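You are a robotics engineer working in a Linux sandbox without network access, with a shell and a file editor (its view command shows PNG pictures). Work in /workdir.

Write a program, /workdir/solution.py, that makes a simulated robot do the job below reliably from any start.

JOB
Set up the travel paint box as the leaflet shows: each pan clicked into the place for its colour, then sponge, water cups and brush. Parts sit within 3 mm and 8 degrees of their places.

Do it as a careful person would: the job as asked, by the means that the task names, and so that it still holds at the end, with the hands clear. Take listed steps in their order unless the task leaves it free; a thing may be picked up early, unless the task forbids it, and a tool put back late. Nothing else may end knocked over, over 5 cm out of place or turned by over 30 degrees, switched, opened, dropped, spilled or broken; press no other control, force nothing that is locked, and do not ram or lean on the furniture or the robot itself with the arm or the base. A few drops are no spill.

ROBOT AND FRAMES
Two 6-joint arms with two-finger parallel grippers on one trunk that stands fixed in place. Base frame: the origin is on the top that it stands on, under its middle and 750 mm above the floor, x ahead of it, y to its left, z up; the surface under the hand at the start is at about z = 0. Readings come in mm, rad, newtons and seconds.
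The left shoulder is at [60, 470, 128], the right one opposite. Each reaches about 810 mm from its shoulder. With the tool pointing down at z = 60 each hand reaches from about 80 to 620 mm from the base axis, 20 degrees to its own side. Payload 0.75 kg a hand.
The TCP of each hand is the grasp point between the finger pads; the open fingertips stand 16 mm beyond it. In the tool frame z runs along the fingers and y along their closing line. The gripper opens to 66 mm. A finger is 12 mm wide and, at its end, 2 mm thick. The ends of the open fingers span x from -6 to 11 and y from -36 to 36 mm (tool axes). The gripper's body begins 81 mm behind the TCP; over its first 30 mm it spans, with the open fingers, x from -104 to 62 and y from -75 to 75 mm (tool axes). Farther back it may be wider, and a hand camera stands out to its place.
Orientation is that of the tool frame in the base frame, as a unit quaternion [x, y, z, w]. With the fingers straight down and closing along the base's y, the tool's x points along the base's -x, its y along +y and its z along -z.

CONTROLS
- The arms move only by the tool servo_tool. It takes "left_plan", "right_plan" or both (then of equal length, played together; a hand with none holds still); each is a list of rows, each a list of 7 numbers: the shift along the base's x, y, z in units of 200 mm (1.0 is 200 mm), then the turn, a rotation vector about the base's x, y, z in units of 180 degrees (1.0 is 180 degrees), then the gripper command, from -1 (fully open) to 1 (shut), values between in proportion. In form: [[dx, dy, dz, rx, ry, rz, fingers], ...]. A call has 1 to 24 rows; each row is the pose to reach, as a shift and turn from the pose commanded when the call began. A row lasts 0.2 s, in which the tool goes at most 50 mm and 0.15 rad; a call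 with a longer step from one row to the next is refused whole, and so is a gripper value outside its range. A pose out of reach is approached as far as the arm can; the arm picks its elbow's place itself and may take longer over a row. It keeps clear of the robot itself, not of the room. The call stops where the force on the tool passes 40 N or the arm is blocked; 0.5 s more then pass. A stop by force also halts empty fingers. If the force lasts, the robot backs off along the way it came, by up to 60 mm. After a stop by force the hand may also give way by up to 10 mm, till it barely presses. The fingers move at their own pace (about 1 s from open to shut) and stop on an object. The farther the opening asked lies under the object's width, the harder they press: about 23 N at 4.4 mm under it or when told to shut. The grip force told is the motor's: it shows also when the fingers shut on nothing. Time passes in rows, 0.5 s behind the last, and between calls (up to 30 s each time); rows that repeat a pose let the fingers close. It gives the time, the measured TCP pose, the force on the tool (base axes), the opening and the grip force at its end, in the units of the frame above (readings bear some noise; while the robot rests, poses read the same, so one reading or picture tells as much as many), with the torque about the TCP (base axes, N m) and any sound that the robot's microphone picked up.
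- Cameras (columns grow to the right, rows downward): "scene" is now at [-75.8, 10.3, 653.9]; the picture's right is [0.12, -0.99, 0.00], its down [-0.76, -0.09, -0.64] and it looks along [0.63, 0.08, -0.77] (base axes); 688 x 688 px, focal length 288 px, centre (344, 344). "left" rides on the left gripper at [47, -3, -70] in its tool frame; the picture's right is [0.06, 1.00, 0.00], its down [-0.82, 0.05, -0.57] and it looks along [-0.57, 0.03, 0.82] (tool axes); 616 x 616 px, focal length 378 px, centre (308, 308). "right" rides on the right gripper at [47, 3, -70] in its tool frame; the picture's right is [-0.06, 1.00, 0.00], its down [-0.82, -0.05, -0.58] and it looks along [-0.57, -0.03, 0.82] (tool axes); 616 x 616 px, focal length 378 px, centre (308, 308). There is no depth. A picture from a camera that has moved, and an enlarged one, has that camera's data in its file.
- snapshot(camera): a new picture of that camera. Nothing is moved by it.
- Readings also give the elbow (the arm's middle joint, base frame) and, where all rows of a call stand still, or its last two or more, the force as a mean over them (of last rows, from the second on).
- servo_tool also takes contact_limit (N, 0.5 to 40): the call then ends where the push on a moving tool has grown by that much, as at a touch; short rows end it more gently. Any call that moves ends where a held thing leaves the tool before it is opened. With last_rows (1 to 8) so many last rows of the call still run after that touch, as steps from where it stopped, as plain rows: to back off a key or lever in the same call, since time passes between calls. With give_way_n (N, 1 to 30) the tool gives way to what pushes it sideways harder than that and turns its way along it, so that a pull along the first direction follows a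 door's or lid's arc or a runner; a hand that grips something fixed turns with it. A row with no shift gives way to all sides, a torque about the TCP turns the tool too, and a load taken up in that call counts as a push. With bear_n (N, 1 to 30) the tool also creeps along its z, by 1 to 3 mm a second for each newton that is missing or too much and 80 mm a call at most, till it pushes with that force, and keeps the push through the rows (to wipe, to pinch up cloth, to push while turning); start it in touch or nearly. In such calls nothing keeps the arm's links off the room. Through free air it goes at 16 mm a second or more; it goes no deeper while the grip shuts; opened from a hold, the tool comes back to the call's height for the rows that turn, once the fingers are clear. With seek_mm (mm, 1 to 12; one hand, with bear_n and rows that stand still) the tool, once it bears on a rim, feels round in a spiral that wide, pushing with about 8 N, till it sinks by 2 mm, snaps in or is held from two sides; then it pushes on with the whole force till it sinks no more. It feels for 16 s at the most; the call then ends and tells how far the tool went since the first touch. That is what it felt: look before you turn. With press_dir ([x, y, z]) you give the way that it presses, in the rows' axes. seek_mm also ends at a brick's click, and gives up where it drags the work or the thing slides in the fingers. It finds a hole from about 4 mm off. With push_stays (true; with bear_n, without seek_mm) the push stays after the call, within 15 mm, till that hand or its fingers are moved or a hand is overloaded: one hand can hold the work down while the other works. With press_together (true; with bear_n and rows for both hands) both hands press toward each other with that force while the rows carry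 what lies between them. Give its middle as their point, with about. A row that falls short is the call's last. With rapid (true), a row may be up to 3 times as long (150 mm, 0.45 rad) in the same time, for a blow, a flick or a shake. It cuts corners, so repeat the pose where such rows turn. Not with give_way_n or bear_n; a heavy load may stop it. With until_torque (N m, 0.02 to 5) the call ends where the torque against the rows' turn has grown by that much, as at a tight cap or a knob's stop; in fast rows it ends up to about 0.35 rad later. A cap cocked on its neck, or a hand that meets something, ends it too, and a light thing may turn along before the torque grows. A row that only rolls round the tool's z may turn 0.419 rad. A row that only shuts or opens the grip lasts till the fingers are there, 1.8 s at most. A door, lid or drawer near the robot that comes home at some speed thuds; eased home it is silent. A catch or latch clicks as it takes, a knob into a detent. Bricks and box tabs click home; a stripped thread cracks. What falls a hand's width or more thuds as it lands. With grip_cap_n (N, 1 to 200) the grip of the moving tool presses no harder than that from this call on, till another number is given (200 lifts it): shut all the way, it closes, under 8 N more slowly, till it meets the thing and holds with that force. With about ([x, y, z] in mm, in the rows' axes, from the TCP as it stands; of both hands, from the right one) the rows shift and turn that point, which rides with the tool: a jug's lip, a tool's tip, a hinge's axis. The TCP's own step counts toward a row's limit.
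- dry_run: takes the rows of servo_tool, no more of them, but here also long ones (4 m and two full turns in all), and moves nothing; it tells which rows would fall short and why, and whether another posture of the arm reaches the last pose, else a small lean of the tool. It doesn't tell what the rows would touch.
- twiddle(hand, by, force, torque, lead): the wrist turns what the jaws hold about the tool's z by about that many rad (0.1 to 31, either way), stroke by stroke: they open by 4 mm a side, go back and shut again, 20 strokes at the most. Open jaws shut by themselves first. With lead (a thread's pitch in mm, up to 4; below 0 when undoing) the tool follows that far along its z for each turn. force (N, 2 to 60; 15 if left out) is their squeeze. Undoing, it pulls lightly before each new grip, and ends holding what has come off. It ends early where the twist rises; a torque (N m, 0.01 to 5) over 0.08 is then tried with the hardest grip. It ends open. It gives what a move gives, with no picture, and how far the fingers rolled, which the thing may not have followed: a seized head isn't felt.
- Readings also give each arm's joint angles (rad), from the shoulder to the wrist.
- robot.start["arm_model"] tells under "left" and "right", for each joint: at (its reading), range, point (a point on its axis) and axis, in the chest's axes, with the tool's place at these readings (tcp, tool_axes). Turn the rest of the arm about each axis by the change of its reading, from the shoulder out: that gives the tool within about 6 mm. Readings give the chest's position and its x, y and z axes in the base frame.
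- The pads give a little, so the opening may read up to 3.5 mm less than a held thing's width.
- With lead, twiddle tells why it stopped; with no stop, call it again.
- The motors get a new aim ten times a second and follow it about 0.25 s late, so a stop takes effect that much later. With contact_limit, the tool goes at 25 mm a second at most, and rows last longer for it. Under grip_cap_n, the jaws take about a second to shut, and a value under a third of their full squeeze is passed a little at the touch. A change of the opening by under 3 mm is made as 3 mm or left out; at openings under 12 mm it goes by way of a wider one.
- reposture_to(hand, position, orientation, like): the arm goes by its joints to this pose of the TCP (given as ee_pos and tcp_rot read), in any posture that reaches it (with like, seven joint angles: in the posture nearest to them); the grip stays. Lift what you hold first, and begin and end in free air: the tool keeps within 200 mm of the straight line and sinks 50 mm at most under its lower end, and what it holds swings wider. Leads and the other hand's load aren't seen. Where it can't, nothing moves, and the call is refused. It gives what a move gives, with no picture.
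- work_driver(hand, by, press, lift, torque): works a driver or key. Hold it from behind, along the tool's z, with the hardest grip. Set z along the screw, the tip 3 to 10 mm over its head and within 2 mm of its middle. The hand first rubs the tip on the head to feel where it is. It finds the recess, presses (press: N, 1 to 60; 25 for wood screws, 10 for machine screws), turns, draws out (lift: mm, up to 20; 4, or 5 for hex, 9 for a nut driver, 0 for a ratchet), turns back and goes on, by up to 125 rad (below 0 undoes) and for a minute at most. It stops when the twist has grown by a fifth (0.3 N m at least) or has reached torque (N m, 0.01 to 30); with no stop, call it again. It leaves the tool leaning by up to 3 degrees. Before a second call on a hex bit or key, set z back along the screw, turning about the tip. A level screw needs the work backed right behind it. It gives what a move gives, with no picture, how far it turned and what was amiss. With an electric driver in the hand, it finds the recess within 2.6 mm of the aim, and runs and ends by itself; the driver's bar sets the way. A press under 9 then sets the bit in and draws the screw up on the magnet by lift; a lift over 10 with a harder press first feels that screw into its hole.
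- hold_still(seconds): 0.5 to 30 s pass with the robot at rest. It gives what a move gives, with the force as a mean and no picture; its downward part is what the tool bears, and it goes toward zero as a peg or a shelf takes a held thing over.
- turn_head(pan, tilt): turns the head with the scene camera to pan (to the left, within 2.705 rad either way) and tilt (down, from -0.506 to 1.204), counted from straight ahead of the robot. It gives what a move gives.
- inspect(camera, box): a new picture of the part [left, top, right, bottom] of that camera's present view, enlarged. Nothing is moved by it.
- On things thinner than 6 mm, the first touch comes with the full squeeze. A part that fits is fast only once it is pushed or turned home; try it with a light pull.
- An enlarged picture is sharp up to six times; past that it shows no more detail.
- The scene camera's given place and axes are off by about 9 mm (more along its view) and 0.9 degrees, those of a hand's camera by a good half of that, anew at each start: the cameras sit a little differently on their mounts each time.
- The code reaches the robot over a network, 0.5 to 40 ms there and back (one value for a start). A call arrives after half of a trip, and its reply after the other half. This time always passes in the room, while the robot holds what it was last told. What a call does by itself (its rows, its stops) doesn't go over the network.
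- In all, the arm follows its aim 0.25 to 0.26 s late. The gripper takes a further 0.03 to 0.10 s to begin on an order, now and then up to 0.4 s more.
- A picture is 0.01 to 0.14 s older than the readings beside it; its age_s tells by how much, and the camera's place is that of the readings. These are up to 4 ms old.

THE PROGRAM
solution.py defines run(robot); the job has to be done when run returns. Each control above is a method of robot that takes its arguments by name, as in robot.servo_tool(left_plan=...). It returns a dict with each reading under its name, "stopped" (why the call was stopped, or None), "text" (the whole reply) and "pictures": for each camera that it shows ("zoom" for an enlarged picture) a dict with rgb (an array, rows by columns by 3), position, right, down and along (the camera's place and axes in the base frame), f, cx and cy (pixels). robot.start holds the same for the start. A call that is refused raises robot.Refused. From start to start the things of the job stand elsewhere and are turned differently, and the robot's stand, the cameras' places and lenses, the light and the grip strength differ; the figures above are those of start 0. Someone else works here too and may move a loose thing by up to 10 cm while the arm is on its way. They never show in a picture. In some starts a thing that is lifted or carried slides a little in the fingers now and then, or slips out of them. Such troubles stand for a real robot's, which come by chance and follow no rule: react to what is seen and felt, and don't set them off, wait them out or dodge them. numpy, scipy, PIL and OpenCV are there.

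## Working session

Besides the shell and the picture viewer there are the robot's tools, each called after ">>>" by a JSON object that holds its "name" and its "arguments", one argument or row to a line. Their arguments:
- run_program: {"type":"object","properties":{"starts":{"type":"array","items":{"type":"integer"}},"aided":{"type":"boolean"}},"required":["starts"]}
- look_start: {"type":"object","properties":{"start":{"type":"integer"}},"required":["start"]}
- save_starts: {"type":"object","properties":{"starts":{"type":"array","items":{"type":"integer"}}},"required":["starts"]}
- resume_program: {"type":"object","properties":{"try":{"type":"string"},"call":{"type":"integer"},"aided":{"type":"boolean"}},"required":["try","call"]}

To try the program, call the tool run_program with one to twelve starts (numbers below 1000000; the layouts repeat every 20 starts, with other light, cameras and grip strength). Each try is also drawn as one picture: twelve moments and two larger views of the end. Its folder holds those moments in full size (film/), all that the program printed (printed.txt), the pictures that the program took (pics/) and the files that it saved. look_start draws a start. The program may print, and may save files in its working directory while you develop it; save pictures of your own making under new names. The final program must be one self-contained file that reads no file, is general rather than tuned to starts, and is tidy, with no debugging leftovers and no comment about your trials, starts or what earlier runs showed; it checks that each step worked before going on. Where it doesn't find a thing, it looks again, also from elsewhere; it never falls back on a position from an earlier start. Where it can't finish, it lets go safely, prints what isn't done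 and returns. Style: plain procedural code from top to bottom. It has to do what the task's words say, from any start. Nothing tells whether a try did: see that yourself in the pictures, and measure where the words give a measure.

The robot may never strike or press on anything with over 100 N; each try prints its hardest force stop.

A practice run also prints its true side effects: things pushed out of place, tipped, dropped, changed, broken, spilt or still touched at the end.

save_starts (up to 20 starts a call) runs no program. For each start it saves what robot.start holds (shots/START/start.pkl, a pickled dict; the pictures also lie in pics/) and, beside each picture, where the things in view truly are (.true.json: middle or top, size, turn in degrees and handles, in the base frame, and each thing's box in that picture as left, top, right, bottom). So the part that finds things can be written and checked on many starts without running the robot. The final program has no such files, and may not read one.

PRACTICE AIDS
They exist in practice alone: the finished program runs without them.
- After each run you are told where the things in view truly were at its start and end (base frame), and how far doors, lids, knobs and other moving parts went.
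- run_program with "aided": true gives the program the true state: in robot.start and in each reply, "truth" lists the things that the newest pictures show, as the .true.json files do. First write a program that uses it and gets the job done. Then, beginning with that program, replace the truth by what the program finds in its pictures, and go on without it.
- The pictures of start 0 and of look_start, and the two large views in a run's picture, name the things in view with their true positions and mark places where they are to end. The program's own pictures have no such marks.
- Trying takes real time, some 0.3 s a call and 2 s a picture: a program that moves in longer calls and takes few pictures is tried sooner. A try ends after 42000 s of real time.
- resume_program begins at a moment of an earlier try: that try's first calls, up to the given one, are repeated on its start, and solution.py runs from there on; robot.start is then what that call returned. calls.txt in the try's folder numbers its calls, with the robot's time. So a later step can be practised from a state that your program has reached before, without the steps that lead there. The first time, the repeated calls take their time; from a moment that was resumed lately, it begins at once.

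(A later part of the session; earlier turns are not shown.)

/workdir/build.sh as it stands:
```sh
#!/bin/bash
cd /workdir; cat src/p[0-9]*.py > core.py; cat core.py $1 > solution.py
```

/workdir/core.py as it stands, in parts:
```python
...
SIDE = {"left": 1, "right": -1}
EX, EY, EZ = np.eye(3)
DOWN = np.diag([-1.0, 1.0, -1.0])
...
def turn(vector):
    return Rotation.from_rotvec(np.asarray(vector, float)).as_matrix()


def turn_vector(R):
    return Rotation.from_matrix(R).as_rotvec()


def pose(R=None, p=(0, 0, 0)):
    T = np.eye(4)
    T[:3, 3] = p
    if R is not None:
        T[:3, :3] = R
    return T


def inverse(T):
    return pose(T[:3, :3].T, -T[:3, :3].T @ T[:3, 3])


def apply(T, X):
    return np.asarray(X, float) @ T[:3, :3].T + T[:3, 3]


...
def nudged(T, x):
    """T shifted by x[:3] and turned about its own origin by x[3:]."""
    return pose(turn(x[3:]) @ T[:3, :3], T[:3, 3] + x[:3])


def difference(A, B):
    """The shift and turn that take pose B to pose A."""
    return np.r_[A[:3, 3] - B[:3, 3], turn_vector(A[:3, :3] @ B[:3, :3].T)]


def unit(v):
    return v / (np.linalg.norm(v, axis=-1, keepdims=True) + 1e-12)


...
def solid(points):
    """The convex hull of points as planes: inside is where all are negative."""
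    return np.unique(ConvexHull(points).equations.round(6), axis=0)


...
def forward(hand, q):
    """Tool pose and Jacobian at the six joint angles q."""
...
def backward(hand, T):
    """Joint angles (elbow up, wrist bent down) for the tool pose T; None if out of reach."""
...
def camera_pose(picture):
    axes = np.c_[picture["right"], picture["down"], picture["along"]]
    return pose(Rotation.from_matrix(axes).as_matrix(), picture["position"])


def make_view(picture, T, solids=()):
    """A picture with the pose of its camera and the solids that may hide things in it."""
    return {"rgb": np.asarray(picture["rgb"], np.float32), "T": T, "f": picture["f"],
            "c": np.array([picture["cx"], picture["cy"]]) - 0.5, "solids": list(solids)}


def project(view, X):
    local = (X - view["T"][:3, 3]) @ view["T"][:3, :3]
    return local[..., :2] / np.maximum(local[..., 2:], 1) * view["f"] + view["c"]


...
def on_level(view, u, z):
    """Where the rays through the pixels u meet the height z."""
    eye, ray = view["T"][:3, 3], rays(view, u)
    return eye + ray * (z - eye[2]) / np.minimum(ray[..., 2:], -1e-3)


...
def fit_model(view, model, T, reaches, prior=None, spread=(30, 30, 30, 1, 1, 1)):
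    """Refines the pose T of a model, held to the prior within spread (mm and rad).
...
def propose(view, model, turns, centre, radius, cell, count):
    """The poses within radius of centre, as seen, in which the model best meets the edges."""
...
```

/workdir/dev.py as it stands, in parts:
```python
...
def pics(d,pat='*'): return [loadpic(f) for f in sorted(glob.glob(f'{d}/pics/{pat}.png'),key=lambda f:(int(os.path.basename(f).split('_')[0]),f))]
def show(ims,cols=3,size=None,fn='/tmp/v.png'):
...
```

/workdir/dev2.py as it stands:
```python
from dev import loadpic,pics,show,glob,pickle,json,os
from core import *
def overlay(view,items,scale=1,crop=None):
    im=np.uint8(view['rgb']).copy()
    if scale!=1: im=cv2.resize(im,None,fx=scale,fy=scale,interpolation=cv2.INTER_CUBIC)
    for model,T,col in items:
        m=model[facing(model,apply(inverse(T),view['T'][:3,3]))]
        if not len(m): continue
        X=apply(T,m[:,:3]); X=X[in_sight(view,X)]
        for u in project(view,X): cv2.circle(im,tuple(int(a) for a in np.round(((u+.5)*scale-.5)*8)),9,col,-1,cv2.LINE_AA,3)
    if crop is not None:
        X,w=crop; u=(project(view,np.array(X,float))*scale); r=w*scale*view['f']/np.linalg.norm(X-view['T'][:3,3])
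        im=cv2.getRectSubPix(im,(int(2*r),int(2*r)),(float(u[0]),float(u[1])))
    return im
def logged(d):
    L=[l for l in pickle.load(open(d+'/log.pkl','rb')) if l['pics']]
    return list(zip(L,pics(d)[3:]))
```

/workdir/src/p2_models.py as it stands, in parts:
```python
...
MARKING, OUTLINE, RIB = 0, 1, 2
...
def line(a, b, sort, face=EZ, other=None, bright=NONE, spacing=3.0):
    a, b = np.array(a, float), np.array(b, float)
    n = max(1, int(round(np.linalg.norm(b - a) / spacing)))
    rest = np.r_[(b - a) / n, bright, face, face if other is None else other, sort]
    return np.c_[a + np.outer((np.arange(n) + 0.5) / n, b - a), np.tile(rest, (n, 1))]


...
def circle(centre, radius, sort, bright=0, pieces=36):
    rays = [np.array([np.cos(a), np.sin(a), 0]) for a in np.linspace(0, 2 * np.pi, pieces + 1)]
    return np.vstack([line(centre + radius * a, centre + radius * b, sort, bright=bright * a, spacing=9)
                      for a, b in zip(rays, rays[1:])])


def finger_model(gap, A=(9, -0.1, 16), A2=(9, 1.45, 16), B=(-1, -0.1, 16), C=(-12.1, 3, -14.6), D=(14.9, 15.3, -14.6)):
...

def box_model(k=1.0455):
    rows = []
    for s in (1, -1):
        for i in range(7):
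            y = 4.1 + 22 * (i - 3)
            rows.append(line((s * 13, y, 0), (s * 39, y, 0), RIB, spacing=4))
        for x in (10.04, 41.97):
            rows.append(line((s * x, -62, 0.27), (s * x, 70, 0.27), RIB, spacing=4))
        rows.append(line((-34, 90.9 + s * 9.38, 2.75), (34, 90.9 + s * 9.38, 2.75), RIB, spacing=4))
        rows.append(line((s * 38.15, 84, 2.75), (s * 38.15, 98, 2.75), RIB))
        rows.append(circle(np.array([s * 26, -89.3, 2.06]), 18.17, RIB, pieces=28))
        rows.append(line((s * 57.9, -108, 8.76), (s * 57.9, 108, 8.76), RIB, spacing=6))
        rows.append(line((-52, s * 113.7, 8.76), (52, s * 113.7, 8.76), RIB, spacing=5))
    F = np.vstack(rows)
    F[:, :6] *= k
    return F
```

View /tmp/v.png

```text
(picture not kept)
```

```bash
cd /workdir
python3 - <<'E'
import pickle,numpy as np
np.set_printoptions(linewidth=200,suppress=True,precision=2)
st=pickle.load(open('shots/0/start.pkl','rb'))
print(st.keys())
for j in st['arm_model']['left']['joints'] if 'joints' in st['arm_model']['left'] else [st['arm_model']['left']]: print(j)
L=pickle.load(open('runs/008_start2/log.pkl','rb'))
print(L[3].keys()); print(L[3]['text'])
E
python3 - <<'E'
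from dev2 import *
# mast position from the scene picture
p=pics('runs/004_start0')[3]; v=make_view(p,camera_pose(p))
for u in ((355,503),(330,530),(383,530),(355,560)): print(u,on_level(v,np.array(u,float),0))
for s in (0,1,3,8):
    p=pics(f'runs/004_start{s}')[3]; print(p['fn'],p['position'])
show([pics(f'runs/004_start{s}')[3]['rgb'] for s in (0,8)],2)
E
```

```text
dict_keys(['stopped', 'text', 'time', 'left_ee_pos', 'left_tcp_rot', 'left_wrist_force', 'left_torque', 'left_finger_gap', 'left_finger_force', 'left_joint angles', 'left_elbow', 'right_ee_pos', 'right_tcp_rot', 'right_wrist_force', 'right_torque', 'right_finger_gap', 'right_finger_force', 'right_joint angles', 'right_elbow', 'chest position', 'chest axes', 'head pan, tilt', 'pictures', 'arm_model'])
{'at': [0.94824, 0.52936, 0.0, 0.82816, -0.00052, 1.79874, 0.94562], 'range': [[-3.05433, 3.05433], [-1.81514, 1.22173], [0.0, 0.0], [0.03491, 3.10669], [-3.05433, 3.05433], [-1.8326, 2.19911], [-3.05433, 3.05433]], 'point': [[60.0, 470.0, -48.0], [60.0, 470.0, 0.0], [60.0, 470.0, 0.0], [178.3, 305.2, 228.9], [292.3, 146.4, 271.2], [349.3, 67.0, 292.4], [348.5, 68.3, 187.6]], 'axis': [[0.0, 0.0, -1.0], [0.8124, 0.5831, 0.0], [0.0, 0.0, 0.0], [0.8124, 0.5831, 0.0], [-0.5699, 0.794, -0.2116], [0.8123, 0.5832, 0.0005], [0.0081, -0.0122, 0.9999]], 'slides': [False, False, False, False, False, False, False], 'tcp': [347.8, 69.4, 92.7], 'tool_axes': [[-1.0, 0.0017, 0.0074], [0.0017, 0.9999, 0.0122], [-0.0073, 0.0122, -0.9999]]}
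dict_keys(['stopped', 'text', 'time', 'left_ee_pos', 'left_tcp_rot', 'left_wrist_force', 'left_torque', 'left_finger_gap', 'left_finger_force', 'left_joint angles', 'left_elbow', 'right_ee_pos', 'right_tcp_rot', 'right_wrist_force', 'right_torque', 'right_finger_gap', 'right_finger_force', 'right_joint angles', 'right_elbow', 'chest position', 'chest axes', 'head pan, tilt', 'control', 'args', 'tag', 'pics', 'aim'])
time: 5.8
left_ee_pos: [303.1, 479.0, 294.5]
left_tcp_rot: [0.001, 1.0, -0.001, -0.012]
left_wrist_force: [2.9, 0.1, 2.6]
left_torque: [0.0, 0.05, -0.03]
left_finger_gap: 66.1
left_finger_force: 0.0
left_joint angles: [-0.038, -0.344, 0.0, 1.7, 0.002, 1.81, -0.04]
left_elbow: [15.1, 468.0, 431.0]
right_ee_pos: [304.9, -478.8, 294.7]
right_tcp_rot: [-0.001, 1.0, 0.0, -0.012]
right_wrist_force: [3.9, -0.2, 3.1]
right_torque: [0.03, 0.01, 0.0]
right_finger_gap: 66.1
right_finger_force: 0.1
right_joint angles: [-0.035, -0.337, 0.0, 1.695, 0.0, 1.81, -0.038]
right_elbow: [17.1, -467.9, 430.9]
chest position: [0.2, 0.0, 127.9]
chest axes: [[1.0, -0.0001, 0.0], [0.0001, 1.0, 0.0], [0.0, 0.0, 1.0]]
head pan, tilt: [0.176, 0.948]
(355, 503) [50.26  2.26  0.  ]
(330, 530) [-1.45 45.42  0.  ]
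(383, 530) [ 10.84 -55.44   0.  ]
(355, 560) [-41.51  -6.56   0.  ]
runs/004_start0/pics/006_scene.png [-75.8  10.3 653.9]
runs/004_start1/pics/006_scene.png [-88.9  21.9 641.8]
runs/004_start3/pics/006_scene.png [-86.   15.6 643. ]
runs/004_start8/pics/005_scene.png [-79.4   0.8 648.5]
```

View /tmp/v.png

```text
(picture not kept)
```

```bash
cd /workdir
python3 - <<'E'
import re
s=open('src/p2_models.py').read()
a=s.index('def box_model')
s=s[:a]+'''def box_model():
    rows = []
    for s in (1, -1):
        for i in range(7):
            y = 4.3 + 23 * (i - 3)
            rows.append(line((s * 13.6, y, 0), (s * 40.8, y, 0), RIB, spacing=4))
        for x in (10.5, 43.9):
            rows.append(line((s * x, -64.8, 0.3), (s * x, 73.2, 0.3), RIB, spacing=4))
        rows.append(line((-35.5, 95 + s * 9.8, 2.9), (35.5, 95 + s * 9.8, 2.9), RIB, spacing=4))
        rows.append(line((s * 39.9, 88, 2.9), (s * 39.9, 102, 2.9), RIB))
        rows.append(circle(np.array([s * 27.2, -93.35, 2.15]), 19, RIB, pieces=28))
        rows.append(line((s * 60.5, -113, 9.15), (s * 60.5, 113, 9.15), RIB, spacing=6))
        rows.append(line((-54, s * 118.9, 9.15), (54, s * 118.9, 9.15), RIB, spacing=5))
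    return np.vstack(rows)


def finger_points(gap):
    """The corners of each finger in the tool frame."""
    half = np.array([(x, y, z) for z, xs, ys in ((16, (-1, 9), (0, 1.6)), (-14.6, (-12.1, 14.9), (3, 15.3)),
                                                 (-81, (-36, 28), (3, 42))) for x in xs for y in ys])
    return [(half + (0, gap / 2, 0)) * (1, s, 1) for s in (1, -1)]


BOX_MODEL = box_model()
'''
open('src/p2_models.py','w').write(s)
E
cat > src/p4_motion.py <<'E'


# ---------------------------------------------------------------- moving the arms
# "Read" angles are those that the motors tell; true poses are corrected by the calibration.
# The aim is the pose last commanded; the joints trail it by their friction and their load.

LOWEST = np.array([-3.0, -1.78, 0.45, -3.0, 0.3, -3.0])
HIGHEST = np.array([3.0, 1.18, 3.0, 3.0, 2.15, 3.0])


def read_pose(cell, hand):
    reply = cell["reply"]
    return pose(Rotation.from_quat(reply[hand + "_tcp_rot"]).as_matrix(), reply[hand + "_ee_pos"])


def read_angles(cell, hand):
    """The joint angles, refined by the tool pose, which reads finer than they do."""
    q = np.delete(np.array(cell["reply"][hand + "_joint angles"], float), 2)
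    now, J = forward(hand, q)
    weight = np.array([1, 1, 1, 200, 200, 200])
    J = J * weight[:, None]
    return q + np.linalg.solve(J.T @ J + 25 * np.eye(6), J.T @ (difference(read_pose(cell, hand), now) * weight))


def weight_torques(hand, q):
    """The torque (N m) that the arm's own weight puts on each joint."""
    T, J = forward(hand, q)
    torques = -0.9 * (J[2] + np.cross(J[3:].T, -110 * T[:3, 2])[:, 2])
    fore = 0.45 * 300 * np.sin(q[1] + q[2])
    torques[1:3] += fore + 1.2 * (59.55 * np.cos(q[1]) + 300 * np.sin(q[1])), fore
    return torques * 0.00981


def true_pose(cell, hand):
    q, errors = read_angles(cell, hand), cell[hand]["errors"]
    return forward(hand, q + errors[:6] + errors[6:12] * weight_torques(hand, q))[0]


def angles_for(cell, hand, T):
    """The read angles at which the tool truly has the pose T; None if it can't."""
    q, errors = backward(hand, T), cell[hand]["errors"]
    if q is None:
        return None
    q = q - errors[:6] - errors[6:12] * weight_torques(hand, q)
    return q if (q > LOWEST).all() and (q < HIGHEST).all() else None


def lag(hand, q, ways):
    """How far the aim must lead the joints that last moved in these ways (+1 or -1)."""
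    load = weight_torques(hand, q)[1]
    return (np.array([0, -3.5 - 2.45 * load, -8, 0, 0, 0])
            + ways * (4, 12 + 1.1 * abs(load), 9.5, 4, 5, 5)) / 1000


def send(cell, control, **arguments):
    reply = getattr(cell["robot"], control)(**arguments)
    cell["reply"] = reply
    return reply


def play(cell, hand, aims, hold=0, **options):
    """Runs the aim through these joint angles, in as few calls as their number allows."""
    arm = cell[hand]
    poses = []
    for a, b in zip([backward(hand, arm["aim"])] + list(aims), aims):
        step = difference(forward(hand, b)[0], forward(hand, a)[0])
        n = int(max(np.linalg.norm(step[:3]) / 46, np.linalg.norm(step[3:]) / 0.135)) + 1
        poses += [forward(hand, a + (b - a) * (i + 1) / n)[0] for i in range(n)]
    poses += poses[-1:] * hold
    for first in range(0, len(poses), 24):
        part = poses[first:first + 24]
        rows = [(difference(T, arm["aim"]) / (200, 200, 200, np.pi, np.pi, np.pi)).tolist() + [arm["grip"]]
                for T in part]
        reply = send(cell, "servo_tool", **{hand + "_plan": rows}, **options)
        arm["aim"] = part[-1]
        if reply["stopped"]:
            break
    return reply


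def straight(hand, q0, q1, pace=40):
    """Joint angles that take the tool in a straight line between two postures."""
    A, B = forward(hand, q0)[0], forward(hand, q1)[0]
    n = int(max(np.linalg.norm(B[:3, 3] - A[:3, 3]) / pace, np.abs(q1 - q0).max() * 300 / pace)) + 1
    path = []
    for t in np.arange(1, n + 1) / n:
        between = (1 - t) * q0 + t * q1
        z = unit((1 - t) * A[:3, 2] + t * B[:3, 2])
        x = unit(np.cross(EY, z))
        q = backward(hand, pose(np.c_[x, np.cross(z, x), z], (1 - t) * A[:3, 3] + t * B[:3, 3]))
        path.append(between if q is None else np.r_[q[:5], between[5]])
    return path


def follow(cell, hand, path, hold=2, **options):
    """Takes the joints along a path of read angles, leading each by its lag."""
    arm = cell[hand]
    turning, aims = read_angles(cell, hand), []
    for q in path:
        moves = np.where((q - turning) * arm["ways"] > 0, True, np.abs(q - turning) > 0.002)
        arm["ways"] = np.where(moves, np.sign(q - turning), arm["ways"])
        turning = np.where(moves, q, turning)
        aims.append(q + lag(hand, q, arm["ways"]))
    return play(cell, hand, aims, hold, **options)


def move_to(cell, hand, T, pace=40, **options):
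    return follow(cell, hand, straight(hand, read_angles(cell, hand), angles_for(cell, hand, T), pace), **options)


def set_aim(cell, hand, T):
    """Goes by the joints to the read pose T, after which the aim is known again."""
    send(cell, "reposture_to", hand=hand, position=T[:3, 3].tolist(),
         orientation=Rotation.from_matrix(T[:3, :3]).as_quat().tolist())
    cell[hand]["aim"] = T


def set_gap(cell, hand, gap, **options):
    cell[hand]["grip"] = float(np.clip(1 - gap / 33, -1, 1))
    return play(cell, hand, [backward(hand, cell[hand]["aim"])], **options)
E
cat > src/p5_calibrate.py <<'E'


# ---------------------------------------------------------------- calibration
# Each arm has 18 errors: joint offsets, joint flex under weight, and its camera's place.

ERROR_SPREAD = np.r_[0.04, 0.04, 0.04, 0.04, 0.04, 0.08, [1e-6, 0.003, 0.003, 0.003, 0.003, 1e-6], 5, 5, 5, [0.012] * 3]


def mount(cell, hand):
    return nudged(cell[hand]["mount"], cell[hand]["errors"][12:])


def take_picture(cell, camera, box=None):
    if box is None:
        return cell["robot"].snapshot(camera=camera)["pictures"][camera]
    return cell["robot"].inspect(camera=camera, box=[int(v) for v in box])["pictures"]["zoom"]


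def hand_view(cell, hand, solids=()):
    tool = true_pose(cell, hand)
    fingers = [solid(apply(tool, P)) for P in finger_points(cell["reply"][hand + "_finger_gap"] - 1.5)]
    return make_view(take_picture(cell, hand), tool @ mount(cell, hand), fingers + list(solids))


def find_box(view, guess, radius, wobble):
    """The box's pose as this view shows it, or None."""
    steps = np.arange(-wobble, wobble + 0.01, 0.05)
    turns = np.array([turn((a, b, c)) @ guess[:3, :3] for a in steps[::2] for b in steps[::2] for c in steps])
    fits = [fit_model(view, BOX_MODEL, T, (7, 5, 3, 2, 1, 1), spread=(20, 20, 20, 0.05, 0.05, 0.05))
            for T in propose(view, BOX_MODEL, turns, guess[:3, 3], radius, 3.5, 6)]
    T, share, _ = max(fits, key=lambda fit: fit[1])
    return T if share > 0.6 else None


def see_fingers(cell, hand, view):
    """The camera's place on the hand as the fingers in its picture tell it, or None."""
    model = finger_model(cell["reply"][hand + "_finger_gap"])
    view = dict(view, T=cell[hand]["mount"], solids=[])
    fits = [fit_model(view, model, pose(p=start), (8, 6, 4, 2, 1, 0.5, 0.5), pose(), (5, 5, 5, 0.012, 0.012, 0.012))
            for start in ((0, 0, 0), (4, 0, 0), (-4, 0, 0), (0, 4, 0), (0, -4, 0))]
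    T, share, _ = max(fits, key=lambda fit: fit[1])
    return inverse(T) @ cell[hand]["mount"] if share > 0.85 else None


def solve_errors(cell):
    """Finds the box's place and the arms' errors that explain all sightings of box and fingers."""
    def box_pose(x):
        return pose(turn(x[2] * EZ), (x[0], x[1], RIB_LEVEL))

    def misses(x):
        errors = dict(zip(SIDE, x[3:].reshape(2, 18) * ERROR_SPREAD))
        out = [x[3:]]
        for hand, q, load, box, fingers in cell["sightings"]:
            e = errors[hand]
            camera = nudged(cell[hand]["mount"], e[12:])
            seen = forward(hand, q + e[:6] + e[6:12] * load)[0] @ camera @ box
            out.append(difference(seen, box_pose(x)) / (0.5, 0.5, 0.7, 0.004, 0.004, 0.003))
            if fingers is not None:
                out.append(difference(camera @ inverse(fingers) @ pose(p=(4, 0, 12)), pose(p=(4, 0, 12)))
                           / (0.3, 0.3, 0.5, 0.012, 0.012, 0.008))
        return np.concatenate(out + [difference(box_pose(x), cell["box_guess"])[[0, 1, 5]] / (10, 10, 0.02)])

    start = np.r_[cell["box"][:2, 3], turn_vector(cell["box"][:3, :3])[2],
                  np.ravel([cell[hand]["errors"] / ERROR_SPREAD for hand in SIDE])]
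    x = least_squares(misses, start, loss="soft_l1", f_scale=2, x_scale="jac", max_nfev=12).x
    cell["box"] = box_pose(x)
    for hand, errors in zip(SIDE, x[3:].reshape(2, 18) * ERROR_SPREAD):
        cell[hand]["errors"] = errors
    return misses(x)


def viewing_pose(cell, hand, target, far, R):
    """The tool pose with the axes R whose camera has the target, so far away, above the fingers."""
    camera = pose(R) @ mount(cell, hand)
    return pose(R, target - camera[:3, 3] - far * unit(camera[:3, 2] - 0.3 * camera[:3, 1]))


def calibrate(cell, hand):
    """Looks at the empty box from postures that differ as much as they can."""
    random, postures = np.random.default_rng(0), []
    for _ in range(1500):
        R = turn(np.r_[random.uniform(-0.55, 0.55, 2), 0]) @ turn(random.uniform(-np.pi, np.pi) * EZ) @ DOWN
        T = viewing_pose(cell, hand, cell["box"][:3, 3], random.uniform(170, 290), R)
        q = angles_for(cell, hand, T)
        steep = -(T @ mount(cell, hand))[2, 2] > 0.72
        if q is not None and steep and T[2, 3] > 85 and 170 < T[0, 3] < 390 and abs(q[5]) < 2.7:
            postures.append(q)
    postures = np.array(postures)
    chosen = [postures[np.argmin(np.abs(postures[:, 3]) + np.abs(postures[:, 1:3].sum(1) + postures[:, 4] - np.pi))]]
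    for _ in range(8):
        gaps = np.linalg.norm((postures[:, None] - np.array(chosen)) * (3, 3, 2, 1.5, 1.5, 0.5), axis=2).min(1)
        chosen.append(postures[np.argmax(gaps)])
    seen = 0
    for q in sorted(chosen, key=lambda q: q[5]):
        follow(cell, hand, straight(hand, read_angles(cell, hand), q), hold=4)
        view = hand_view(cell, hand)
        box = find_box(view, cell["box"], 45, 0.1)
        if box is not None:
            q = read_angles(cell, hand)
            cell["sightings"].append((hand, q, weight_torques(hand, q), inverse(view["T"]) @ box,
                                      see_fingers(cell, hand, view)))
            seen += 1
    solve_errors(cell)
    return seen >= 5
E
cat >> src/p2_models.py <<'E'
RIB_LEVEL = 18.0
E
cat > devhook.py <<'E'


import pickle, time
LOG=[]
def send(cell, control, **arguments):
    reply = getattr(cell["robot"], control)(**arguments)
    cell["reply"] = reply
    d={k:v for k,v in reply.items() if k!='pictures'}; d.update(control=control,args=arguments,tag=cell.get('tag'),aim={h:cell[h]['aim'].copy() for h in SIDE}); LOG.append(d)
    return reply
_take_picture=take_picture
def take_picture(cell,camera,box=None):
    p=_take_picture(cell,camera,box)
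    LOG.append(dict(control='picture',camera=camera,box=box,tag=cell.get('tag'),age=p.get('age_s'),
        T=None if camera=='scene' else true_pose(cell,camera)@mount(cell,camera),tool=None if camera=='scene' else true_pose(cell,camera),
        gap=None if camera=='scene' else cell['reply'][camera+'_finger_gap'],boxpose=cell.get('box')))
    return p
def save(cell=None):
    pickle.dump(LOG,open('log.pkl','wb'))
    if cell: pickle.dump({k:v for k,v in cell.items() if k not in('robot','reply')},open('cell.pkl','wb'))
np.set_printoptions(linewidth=200,suppress=True,precision=2)
E
cat > exp.py <<'E'
def set_up(robot):
    cell=dict(robot=robot,reply=robot.start,sightings=[])
    for h in SIDE:
        cell[h]=dict(aim=read_pose(cell,h),grip=-1.,ways=np.zeros(6),errors=np.zeros(18))
        cell[h]['mount']=inverse(read_pose(cell,h))@camera_pose(robot.start['pictures'][h])
    return cell
def park(cell,h):
    move_to(cell,h,pose(DOWN,[300,540*SIDE[h],280]))
def run(robot):
    cell=set_up(robot)
    for h in SIDE:
        park(cell,h); set_aim(cell,h,pose(DOWN,[300,540*SIDE[h],280]))
    p=take_picture(cell,'scene'); v=make_view(p,camera_pose(p))
    u=project(v,np.array([292,60,18.])); p=take_picture(cell,'scene',np.r_[u-110,u+110]); v=make_view(p,camera_pose(p))
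    B=find_box(v,pose(p=(292,60,18)),130,.1)
    print('scene box',difference(B,pose())*[1,1,1,57,57,57])
    cell['box']=cell['box_guess']=pose(turn(turn_vector(B[:3,:3])[2]*EZ),np.r_[B[:2,3],18])
    for h in SIDE:
        t=time.time()
        print(h,calibrate(cell,h),time.time()-t,[s[4] is not None for s in cell['sightings'] if s[0]==h])
        park(cell,h)
    m=solve_errors(cell)
    print('box',difference(cell['box'],pose())*[1,1,1,57,57,57],'rms',np.sqrt((m[36:]**2).mean()),np.abs(m[36:]).max())
    for h in SIDE: print(h,cell[h]['errors']*np.r_[[57]*6,[1000]*6,1,1,1,57,57,57])
    save(cell)
E
./build.sh "devhook.py exp.py" && python3 -c "import solution"
```

```text
(no output)
```

>>> {"name": "run_program", "arguments": {
  "starts": [2,9]
}}

```text
start 2: the program ran to its end; ended at 108 s after 47 calls; force stops 0; side effects: none; picture: runs/009_start2/film.png
truly, at the start (base frame, mm): firm sponge block middle [367.0, 395.0, 23.0], turned 68.0 degrees; small water cup middle [199.0, -102.0, 27.0], turned -96.0 degrees; small water cup middle [268.0, -70.0, 27.0], turned 75.0 degrees; short travel brush middle [466.0, -122.0, 28.0], turned -90.0 degrees; white full pan middle [318.0, -196.0, 19.0], turned 6.0 degrees; yellow full pan middle [480.0, 328.0, 19.0], turned -98.0 degrees; orange full pan middle [544.0, -161.0, 19.0], turned 118.0 degrees; red full pan middle [203.0, 368.0, 19.0], turned -18.0 degrees; pink full pan middle [195.0, 37.0, 19.0], turned -6.0 degrees; purple full pan middle [386.0, -209.0, 19.0], turned -127.0 degrees; blue full pan middle [196.0, 267.0, 19.0], turned 73.0 degrees; teal full pan middle [370.0, -150.0, 19.0], turned 3.0 degrees; green full pan middle [205.0, -209.0, 19.0], turned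 -116.0 degrees; brown full pan middle [451.0, 391.0, 19.0], turned 67.0 degrees; grey full pan middle [420.0, 348.0, 19.0], turned -97.0 degrees; black full pan middle [175.0, -53.0, 10.0], turned 145.0 degrees
truly, at the end (base frame, mm): firm sponge block middle [367.0, 395.0, 23.0], turned 68.0 degrees; small water cup middle [199.0, -102.0, 27.0], turned -96.0 degrees; small water cup middle [268.0, -70.0, 27.0], turned 75.0 degrees; short travel brush middle [466.0, -122.0, 28.0], turned -90.0 degrees; white full pan middle [318.0, -196.0, 19.0], turned 6.0 degrees; yellow full pan middle [480.0, 328.0, 19.0], turned -98.0 degrees; orange full pan middle [544.0, -161.0, 19.0], turned 118.0 degrees; red full pan middle [203.0, 368.0, 19.0], turned -18.0 degrees; pink full pan middle [195.0, 37.0, 19.0], turned -6.0 degrees; purple full pan middle [386.0, -209.0, 19.0], turned -127.0 degrees; blue full pan middle [196.0, 267.0, 19.0], turned 73.0 degrees; teal full pan middle [370.0, -150.0, 19.0], turned 3.0 degrees; green full pan middle [205.0, -209.0, 19.0], turned -116.0 degrees; brown full pan middle [451.0, 391.0, 19.0], turned 67.0 degrees; grey full pan middle [420.0, 348.0, 19.0], turned -97.0 degrees; black full pan middle [175.0, -53.0, 10.0], turned 145.0 degrees
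scene box [298.47  94.93  -8.47  -0.01  -0.02   0.26]
left True 29.927313327789307 [True, True, True, True, True, True, True]
right True 27.34519100189209 [True, True, True, True, True, True, True, True]
box [288.09  90.67  18.     0.     0.     0.47] rms 3.267957122177655 43.93070896546686
left [-0.79  0.1  -0.45  1.15  2.2   1.86 -0.   -0.43  1.17  2.67  1.49 -0.    5.3   0.2  -3.07  0.34  0.56 -0.46]
right [ 1.16  0.15  0.31 -2.44 -0.45 -7.03  0.   -0.49  0.25  2.94  0.38  0.    0.76  0.26  9.51  0.3   0.82  0.58]

start 9: the program ran to its end; ended at 113 s after 49 calls; force stops 0; side effects: none; picture: runs/009_start9/film.png
truly, at the start (base frame, mm): firm sponge block middle [467.0, 221.0, 23.0], turned 135.0 degrees; small water cup middle [425.0, -182.0, 27.0], turned -173.0 degrees; small water cup middle [196.0, -231.0, 27.0], turned -56.0 degrees; short travel brush middle [466.0, -222.0, 28.0], turned -90.0 degrees; white full pan middle [257.0, -239.0, 19.0], turned -98.0 degrees; yellow full pan middle [331.0, 176.0, 19.0], turned -175.0 degrees; orange full pan middle [201.0, -31.0, 19.0], turned 163.0 degrees; red full pan middle [173.0, 297.0, 10.0], turned 175.0 degrees; pink full pan middle [302.0, 294.0, 19.0], turned 38.0 degrees; purple full pan middle [220.0, -178.0, 19.0], turned -27.0 degrees; blue full pan middle [420.0, 152.0, 19.0], turned -59.0 degrees; teal full pan middle [429.0, -268.0, 19.0], turned -99.0 degrees; green full pan middle [406.0, -310.0, 19.0], turned 106.0 degrees; brown full pan middle [208.0, 233.0, 19.0], turned 177.0 degrees; grey full pan middle [450.0, 286.0, 19.0], turned -165.0 degrees; black full pan middle [361.0, -202.0, 19.0], turned 91.0 degrees
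truly, at the end (base frame, mm): firm sponge block middle [467.0, 221.0, 23.0], turned 135.0 degrees; small water cup middle [425.0, -182.0, 27.0], turned -173.0 degrees; small water cup middle [196.0, -231.0, 27.0], turned -56.0 degrees; short travel brush middle [466.0, -222.0, 28.0], turned -90.0 degrees; white full pan middle [257.0, -239.0, 19.0], turned -98.0 degrees; yellow full pan middle [331.0, 176.0, 19.0], turned -175.0 degrees; orange full pan middle [201.0, -31.0, 19.0], turned 163.0 degrees; red full pan middle [173.0, 297.0, 10.0], turned 175.0 degrees; pink full pan middle [302.0, 294.0, 19.0], turned 38.0 degrees; purple full pan middle [220.0, -178.0, 19.0], turned -27.0 degrees; blue full pan middle [420.0, 152.0, 19.0], turned -59.0 degrees; teal full pan middle [429.0, -268.0, 19.0], turned -99.0 degrees; green full pan middle [406.0, -310.0, 19.0], turned 106.0 degrees; brown full pan middle [208.0, 233.0, 19.0], turned 177.0 degrees; grey full pan middle [450.0, 286.0, 19.0], turned -165.0 degrees; black full pan middle [361.0, -202.0, 19.0], turned 91.0 degrees
scene box [289.49   3.11   9.67   0.59   0.76   0.39]
left True 30.78137469291687 [True, True, True, True, True, True, True, True, True]
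right True 29.771628856658936 [True, True, True, True, True, True, True, True, True]
box [292.11 -12.27  18.     0.     0.    -0.45] rms 0.5042334946695072 2.597537795333194
left [ 0.56 -0.01 -0.77  0.45 -1.21  2.18  0.   -0.24  1.15  7.1   2.31 -0.    0.27 -4.13 -0.43 -0.6   0.11 -0.15]
right [ 0.06  0.23 -0.65 -1.87  1.72  2.67  0.   -0.09  1.15  6.6   2.22  0.   -2.51 -1.63  5.32  0.24 -0.19  0.09]
```

```bash
cd /workdir && cat > an4.py <<'E'
from dev2 import *
import sys
d=sys.argv[1]
cell=pickle.load(open(d+'/cell.pkl','rb'))
m=solve_errors(cell)
for hand,q,load,box,fingers in cell['sightings']:
    e=cell[hand]['errors']; cam=mount(cell,hand)
    seen=forward(hand,q+e[:6]+e[6:12]*load)[0]@cam@box
    print(hand,q,difference(seen,cell['box'])*[1,1,1,57,57,57], None if fingers is None else difference(cell[hand]['mount']@inverse(fingers)@pose(p=(4,0,12)),pose(p=(4,0,12)))*[1,1,1,57,57,57])
L=pickle.load(open(d+'/log.pkl','rb'))
print([(l.get('stopped'),l['control']) for l in L if l.get('stopped')])
P=pics(d)[3:]
PL=[l for l in L if l['control']=='picture']
ims=[]
for l,p in zip(PL,P):
    if l['camera']=='scene': continue
    h=l['camera']
    v=make_view(p,l['T'],[solid(apply(l['tool'],Q)) for Q in finger_points(64.5)])
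    B=find_box(v,l['boxpose'],45,.1)
    ims.append(overlay(v,[] if B is None else [(BOX_MODEL,B,(255,0,0))]))
show(ims,6,320)
E
python3 an4.py runs/009_start9 | cut -c1-170; python3 an4.py runs/009_start2 | cut -c1-170
```

```text
left [ 0.94  0.67  0.64  0.19  1.77 -2.69] [-0.15 -0.66 -0.07  0.02 -0.26  0.06] [-0.42  3.13  0.27  0.64 -0.22  0.17]
left [ 0.85  0.33  1.34  0.32  1.27 -2.6 ] [-0.37 -0.67  0.58  0.07 -0.21 -0.03] [-0.42  3.14  0.3   0.62 -0.22  0.17]
left [ 1.31 -0.08  2.02 -0.53  0.61 -2.56] [ 0.32  0.14 -0.7   0.04 -0.18  0.1 ] [-0.43  3.13  0.31  0.63 -0.25  0.16]
left [ 1.4   1.    0.46 -0.55  1.92 -2.37] [ 0.14  0.55 -0.07  0.08 -0.27 -0.15] [-0.44  3.11  0.38  0.57 -0.21  0.11]
left [ 1.37  0.3   1.45 -0.47  1.27 -1.21] [-0.3   0.09 -0.46 -0.09 -0.09 -0.05] [-0.43  3.13  0.31  0.63 -0.23  0.17]
left [ 1.18  0.53  0.84 -0.01  1.78  0.77] [ 0.15  0.33 -0.22  0.05 -0.49  0.03] [-0.42  3.13  0.3   0.61 -0.22  0.15]
left [0.86 0.91 0.5  0.48 1.88 2.3 ] [-0.48  0.11  0.3   0.23  0.31  0.01] [-0.43  3.13  0.33  0.59 -0.22  0.15]
left [0.73 0.35 1.33 0.58 1.32 2.53] [ 0.15 -0.28  0.19  0.18 -0.21  0.01] [-0.42  3.14  0.31  0.63 -0.21  0.17]
left [ 1.12  0.15  1.92 -0.    0.51  2.53] [ 0.58  0.09  0.26 -0.09 -0.59  0.07] [-0.43  3.11  0.31  0.61 -0.24  0.14]
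right [ 0.81  0.27  1.45  0.39  1.18 -2.69] [-0.23 -0.14 -0.17  0.01  0.15 -0.08] [ 2.76  2.   -5.28 -0.4   0.15 -0.12]
right [ 1.41  0.57  1.09 -0.51  1.48 -2.59] [-0.05 -0.31 -0.09  0.01  0.12 -0.03] [ 2.75  2.04 -5.21 -0.34  0.1  -0.06]
right [ 1.45 -0.08  1.96 -0.67  0.78 -2.59] [ 0.45  0.58 -0.28  0.11 -0.2  -0.05] [ 2.75  2.05 -5.25 -0.34  0.11 -0.06]
right [ 0.98  0.8   0.44  0.09  1.95 -1.69] [ 0.31 -0.01 -0.26  0.12  0.11  0.11] [ 2.76  2.02 -5.3  -0.37  0.13 -0.09]
right [0.89 0.05 1.78 0.46 0.96 1.07] [ 0.29 -0.17 -0.28 -0.11 -0.36 -0.03] [ 2.75  2.03 -5.26 -0.36  0.11 -0.09]
right [ 1.19  0.63  0.66 -0.01  1.82  1.6 ] [-0.08  0.07 -0.34  0.23 -0.22  0.03] [ 2.75  2.03 -5.28 -0.35  0.1  -0.09]
right [0.78 0.91 0.49 0.6  1.91 1.93] [-0.31  0.19  0.35  0.02  0.19  0.07] [ 2.75  2.01 -5.28 -0.41  0.1  -0.13]
right [0.68 0.61 1.24 0.76 1.44 2.12] [-0.42 -0.13  0.33  0.14  0.17 -0.1 ] [ 2.76  2.01 -5.29 -0.38  0.13 -0.11]
right [ 1.33  0.33  1.51 -0.39  1.08  2.52] [ 0.03  0.11  0.57 -0.01  0.02  0.01] [ 2.75  2.03 -5.28 -0.34  0.09 -0.07]
[]
left [ 1.44  0.33  1.41 -0.56  1.46 -2.68] [ 0.28  0.06 -0.17  0.01 -0.15  0.17] [-6.2  -0.05  2.53 -0.15 -0.61  0.49]
left [ 0.9   0.5   0.97  0.07  1.73 -2.66] [-0.26 -0.    0.01 -0.08 -0.01 -0.07] [-6.19 -0.05  2.53 -0.29 -0.55  0.43]
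left [ 0.8  -0.11  2.15  0.4   0.65 -2.55] [ 0.15 21.97  0.25  0.07  0.05 -0.01] [-6.21 -0.02  2.56 -0.2  -0.61  0.49]
left [ 1.23  0.92  0.47 -0.43  2.14 -1.8 ] [-0.23 -0.06  0.26 -0.25  0.02 -0.06] [-6.2  -0.05  2.52 -0.2  -0.62  0.47]
left [ 1.08  0.2   1.35 -0.02  1.6   0.67] [ 0.29 -0.03 -0.07  0.04 -0.25  0.  ] [-6.18 -0.05  2.48 -0.19 -0.59  0.48]
left [0.74 0.88 0.5  0.47 2.1  1.96] [-0.74 -0.25 -0.14 -0.03  0.3  -0.  ] [-6.2  -0.05  2.51 -0.2  -0.62  0.46]
left [ 0.88 -0.13  2.15  0.33  0.61  2.41] [ 0.38 -0.91 -0.04  0.09  0.08 -0.02] [-6.19 -0.02  2.56 -0.09 -0.55  0.54]
right [ 0.95  0.55  1.01  0.34  1.29 -2.5 ] [-0.28  0.06 -0.42  0.07  0.21  0.07] [ -1.8    0.57 -10.21  -0.33  -0.76  -0.63]
right [ 1.42  0.72  0.93 -0.53  1.31 -2.33] [ 0.3  -0.01  0.2  -0.02  0.01  0.06] [ -1.82   0.59 -10.17  -0.35  -0.76  -0.62]
right [ 1.26  0.26  1.69 -0.36  0.59 -1.96] [ 0.13  0.22 -0.26 -0.01  0.04 -0.08] [ -1.8    0.54 -10.2   -0.36  -0.76  -0.67]
right [ 1.22  0.51  1.19 -0.13  1.13 -0.98] [-0.02 -0.    0.03  0.08 -0.04 -0.08] [ -1.8    0.58 -10.22  -0.35  -0.75  -0.63]
right [ 1.24  0.76  0.55 -0.04  1.72  0.6 ] [ 0.23  0.06 -0.64  0.06 -0.02 -0.04] [ -1.81   0.57 -10.2   -0.31  -0.77  -0.62]
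right [0.9  0.53 1.23 0.62 1.19 0.82] [-0.08 -0.11  0.2   0.16 -0.05 -0.01] [ -1.82   0.59 -10.19  -0.33  -0.79  -0.61]
right [ 1.19  0.45  1.45 -0.01  0.74  2.33] [-0.1  -0.01  0.22  0.19 -0.07  0.12] [ -1.81   0.61 -10.18  -0.3   -0.76  -0.58]
right [ 1.33  0.69  0.98 -0.29  1.22  2.45] [-0.18 -0.27  0.27  0.03 -0.08 -0.03] [ -1.81   0.59 -10.2   -0.32  -0.78  -0.59]
[]
```

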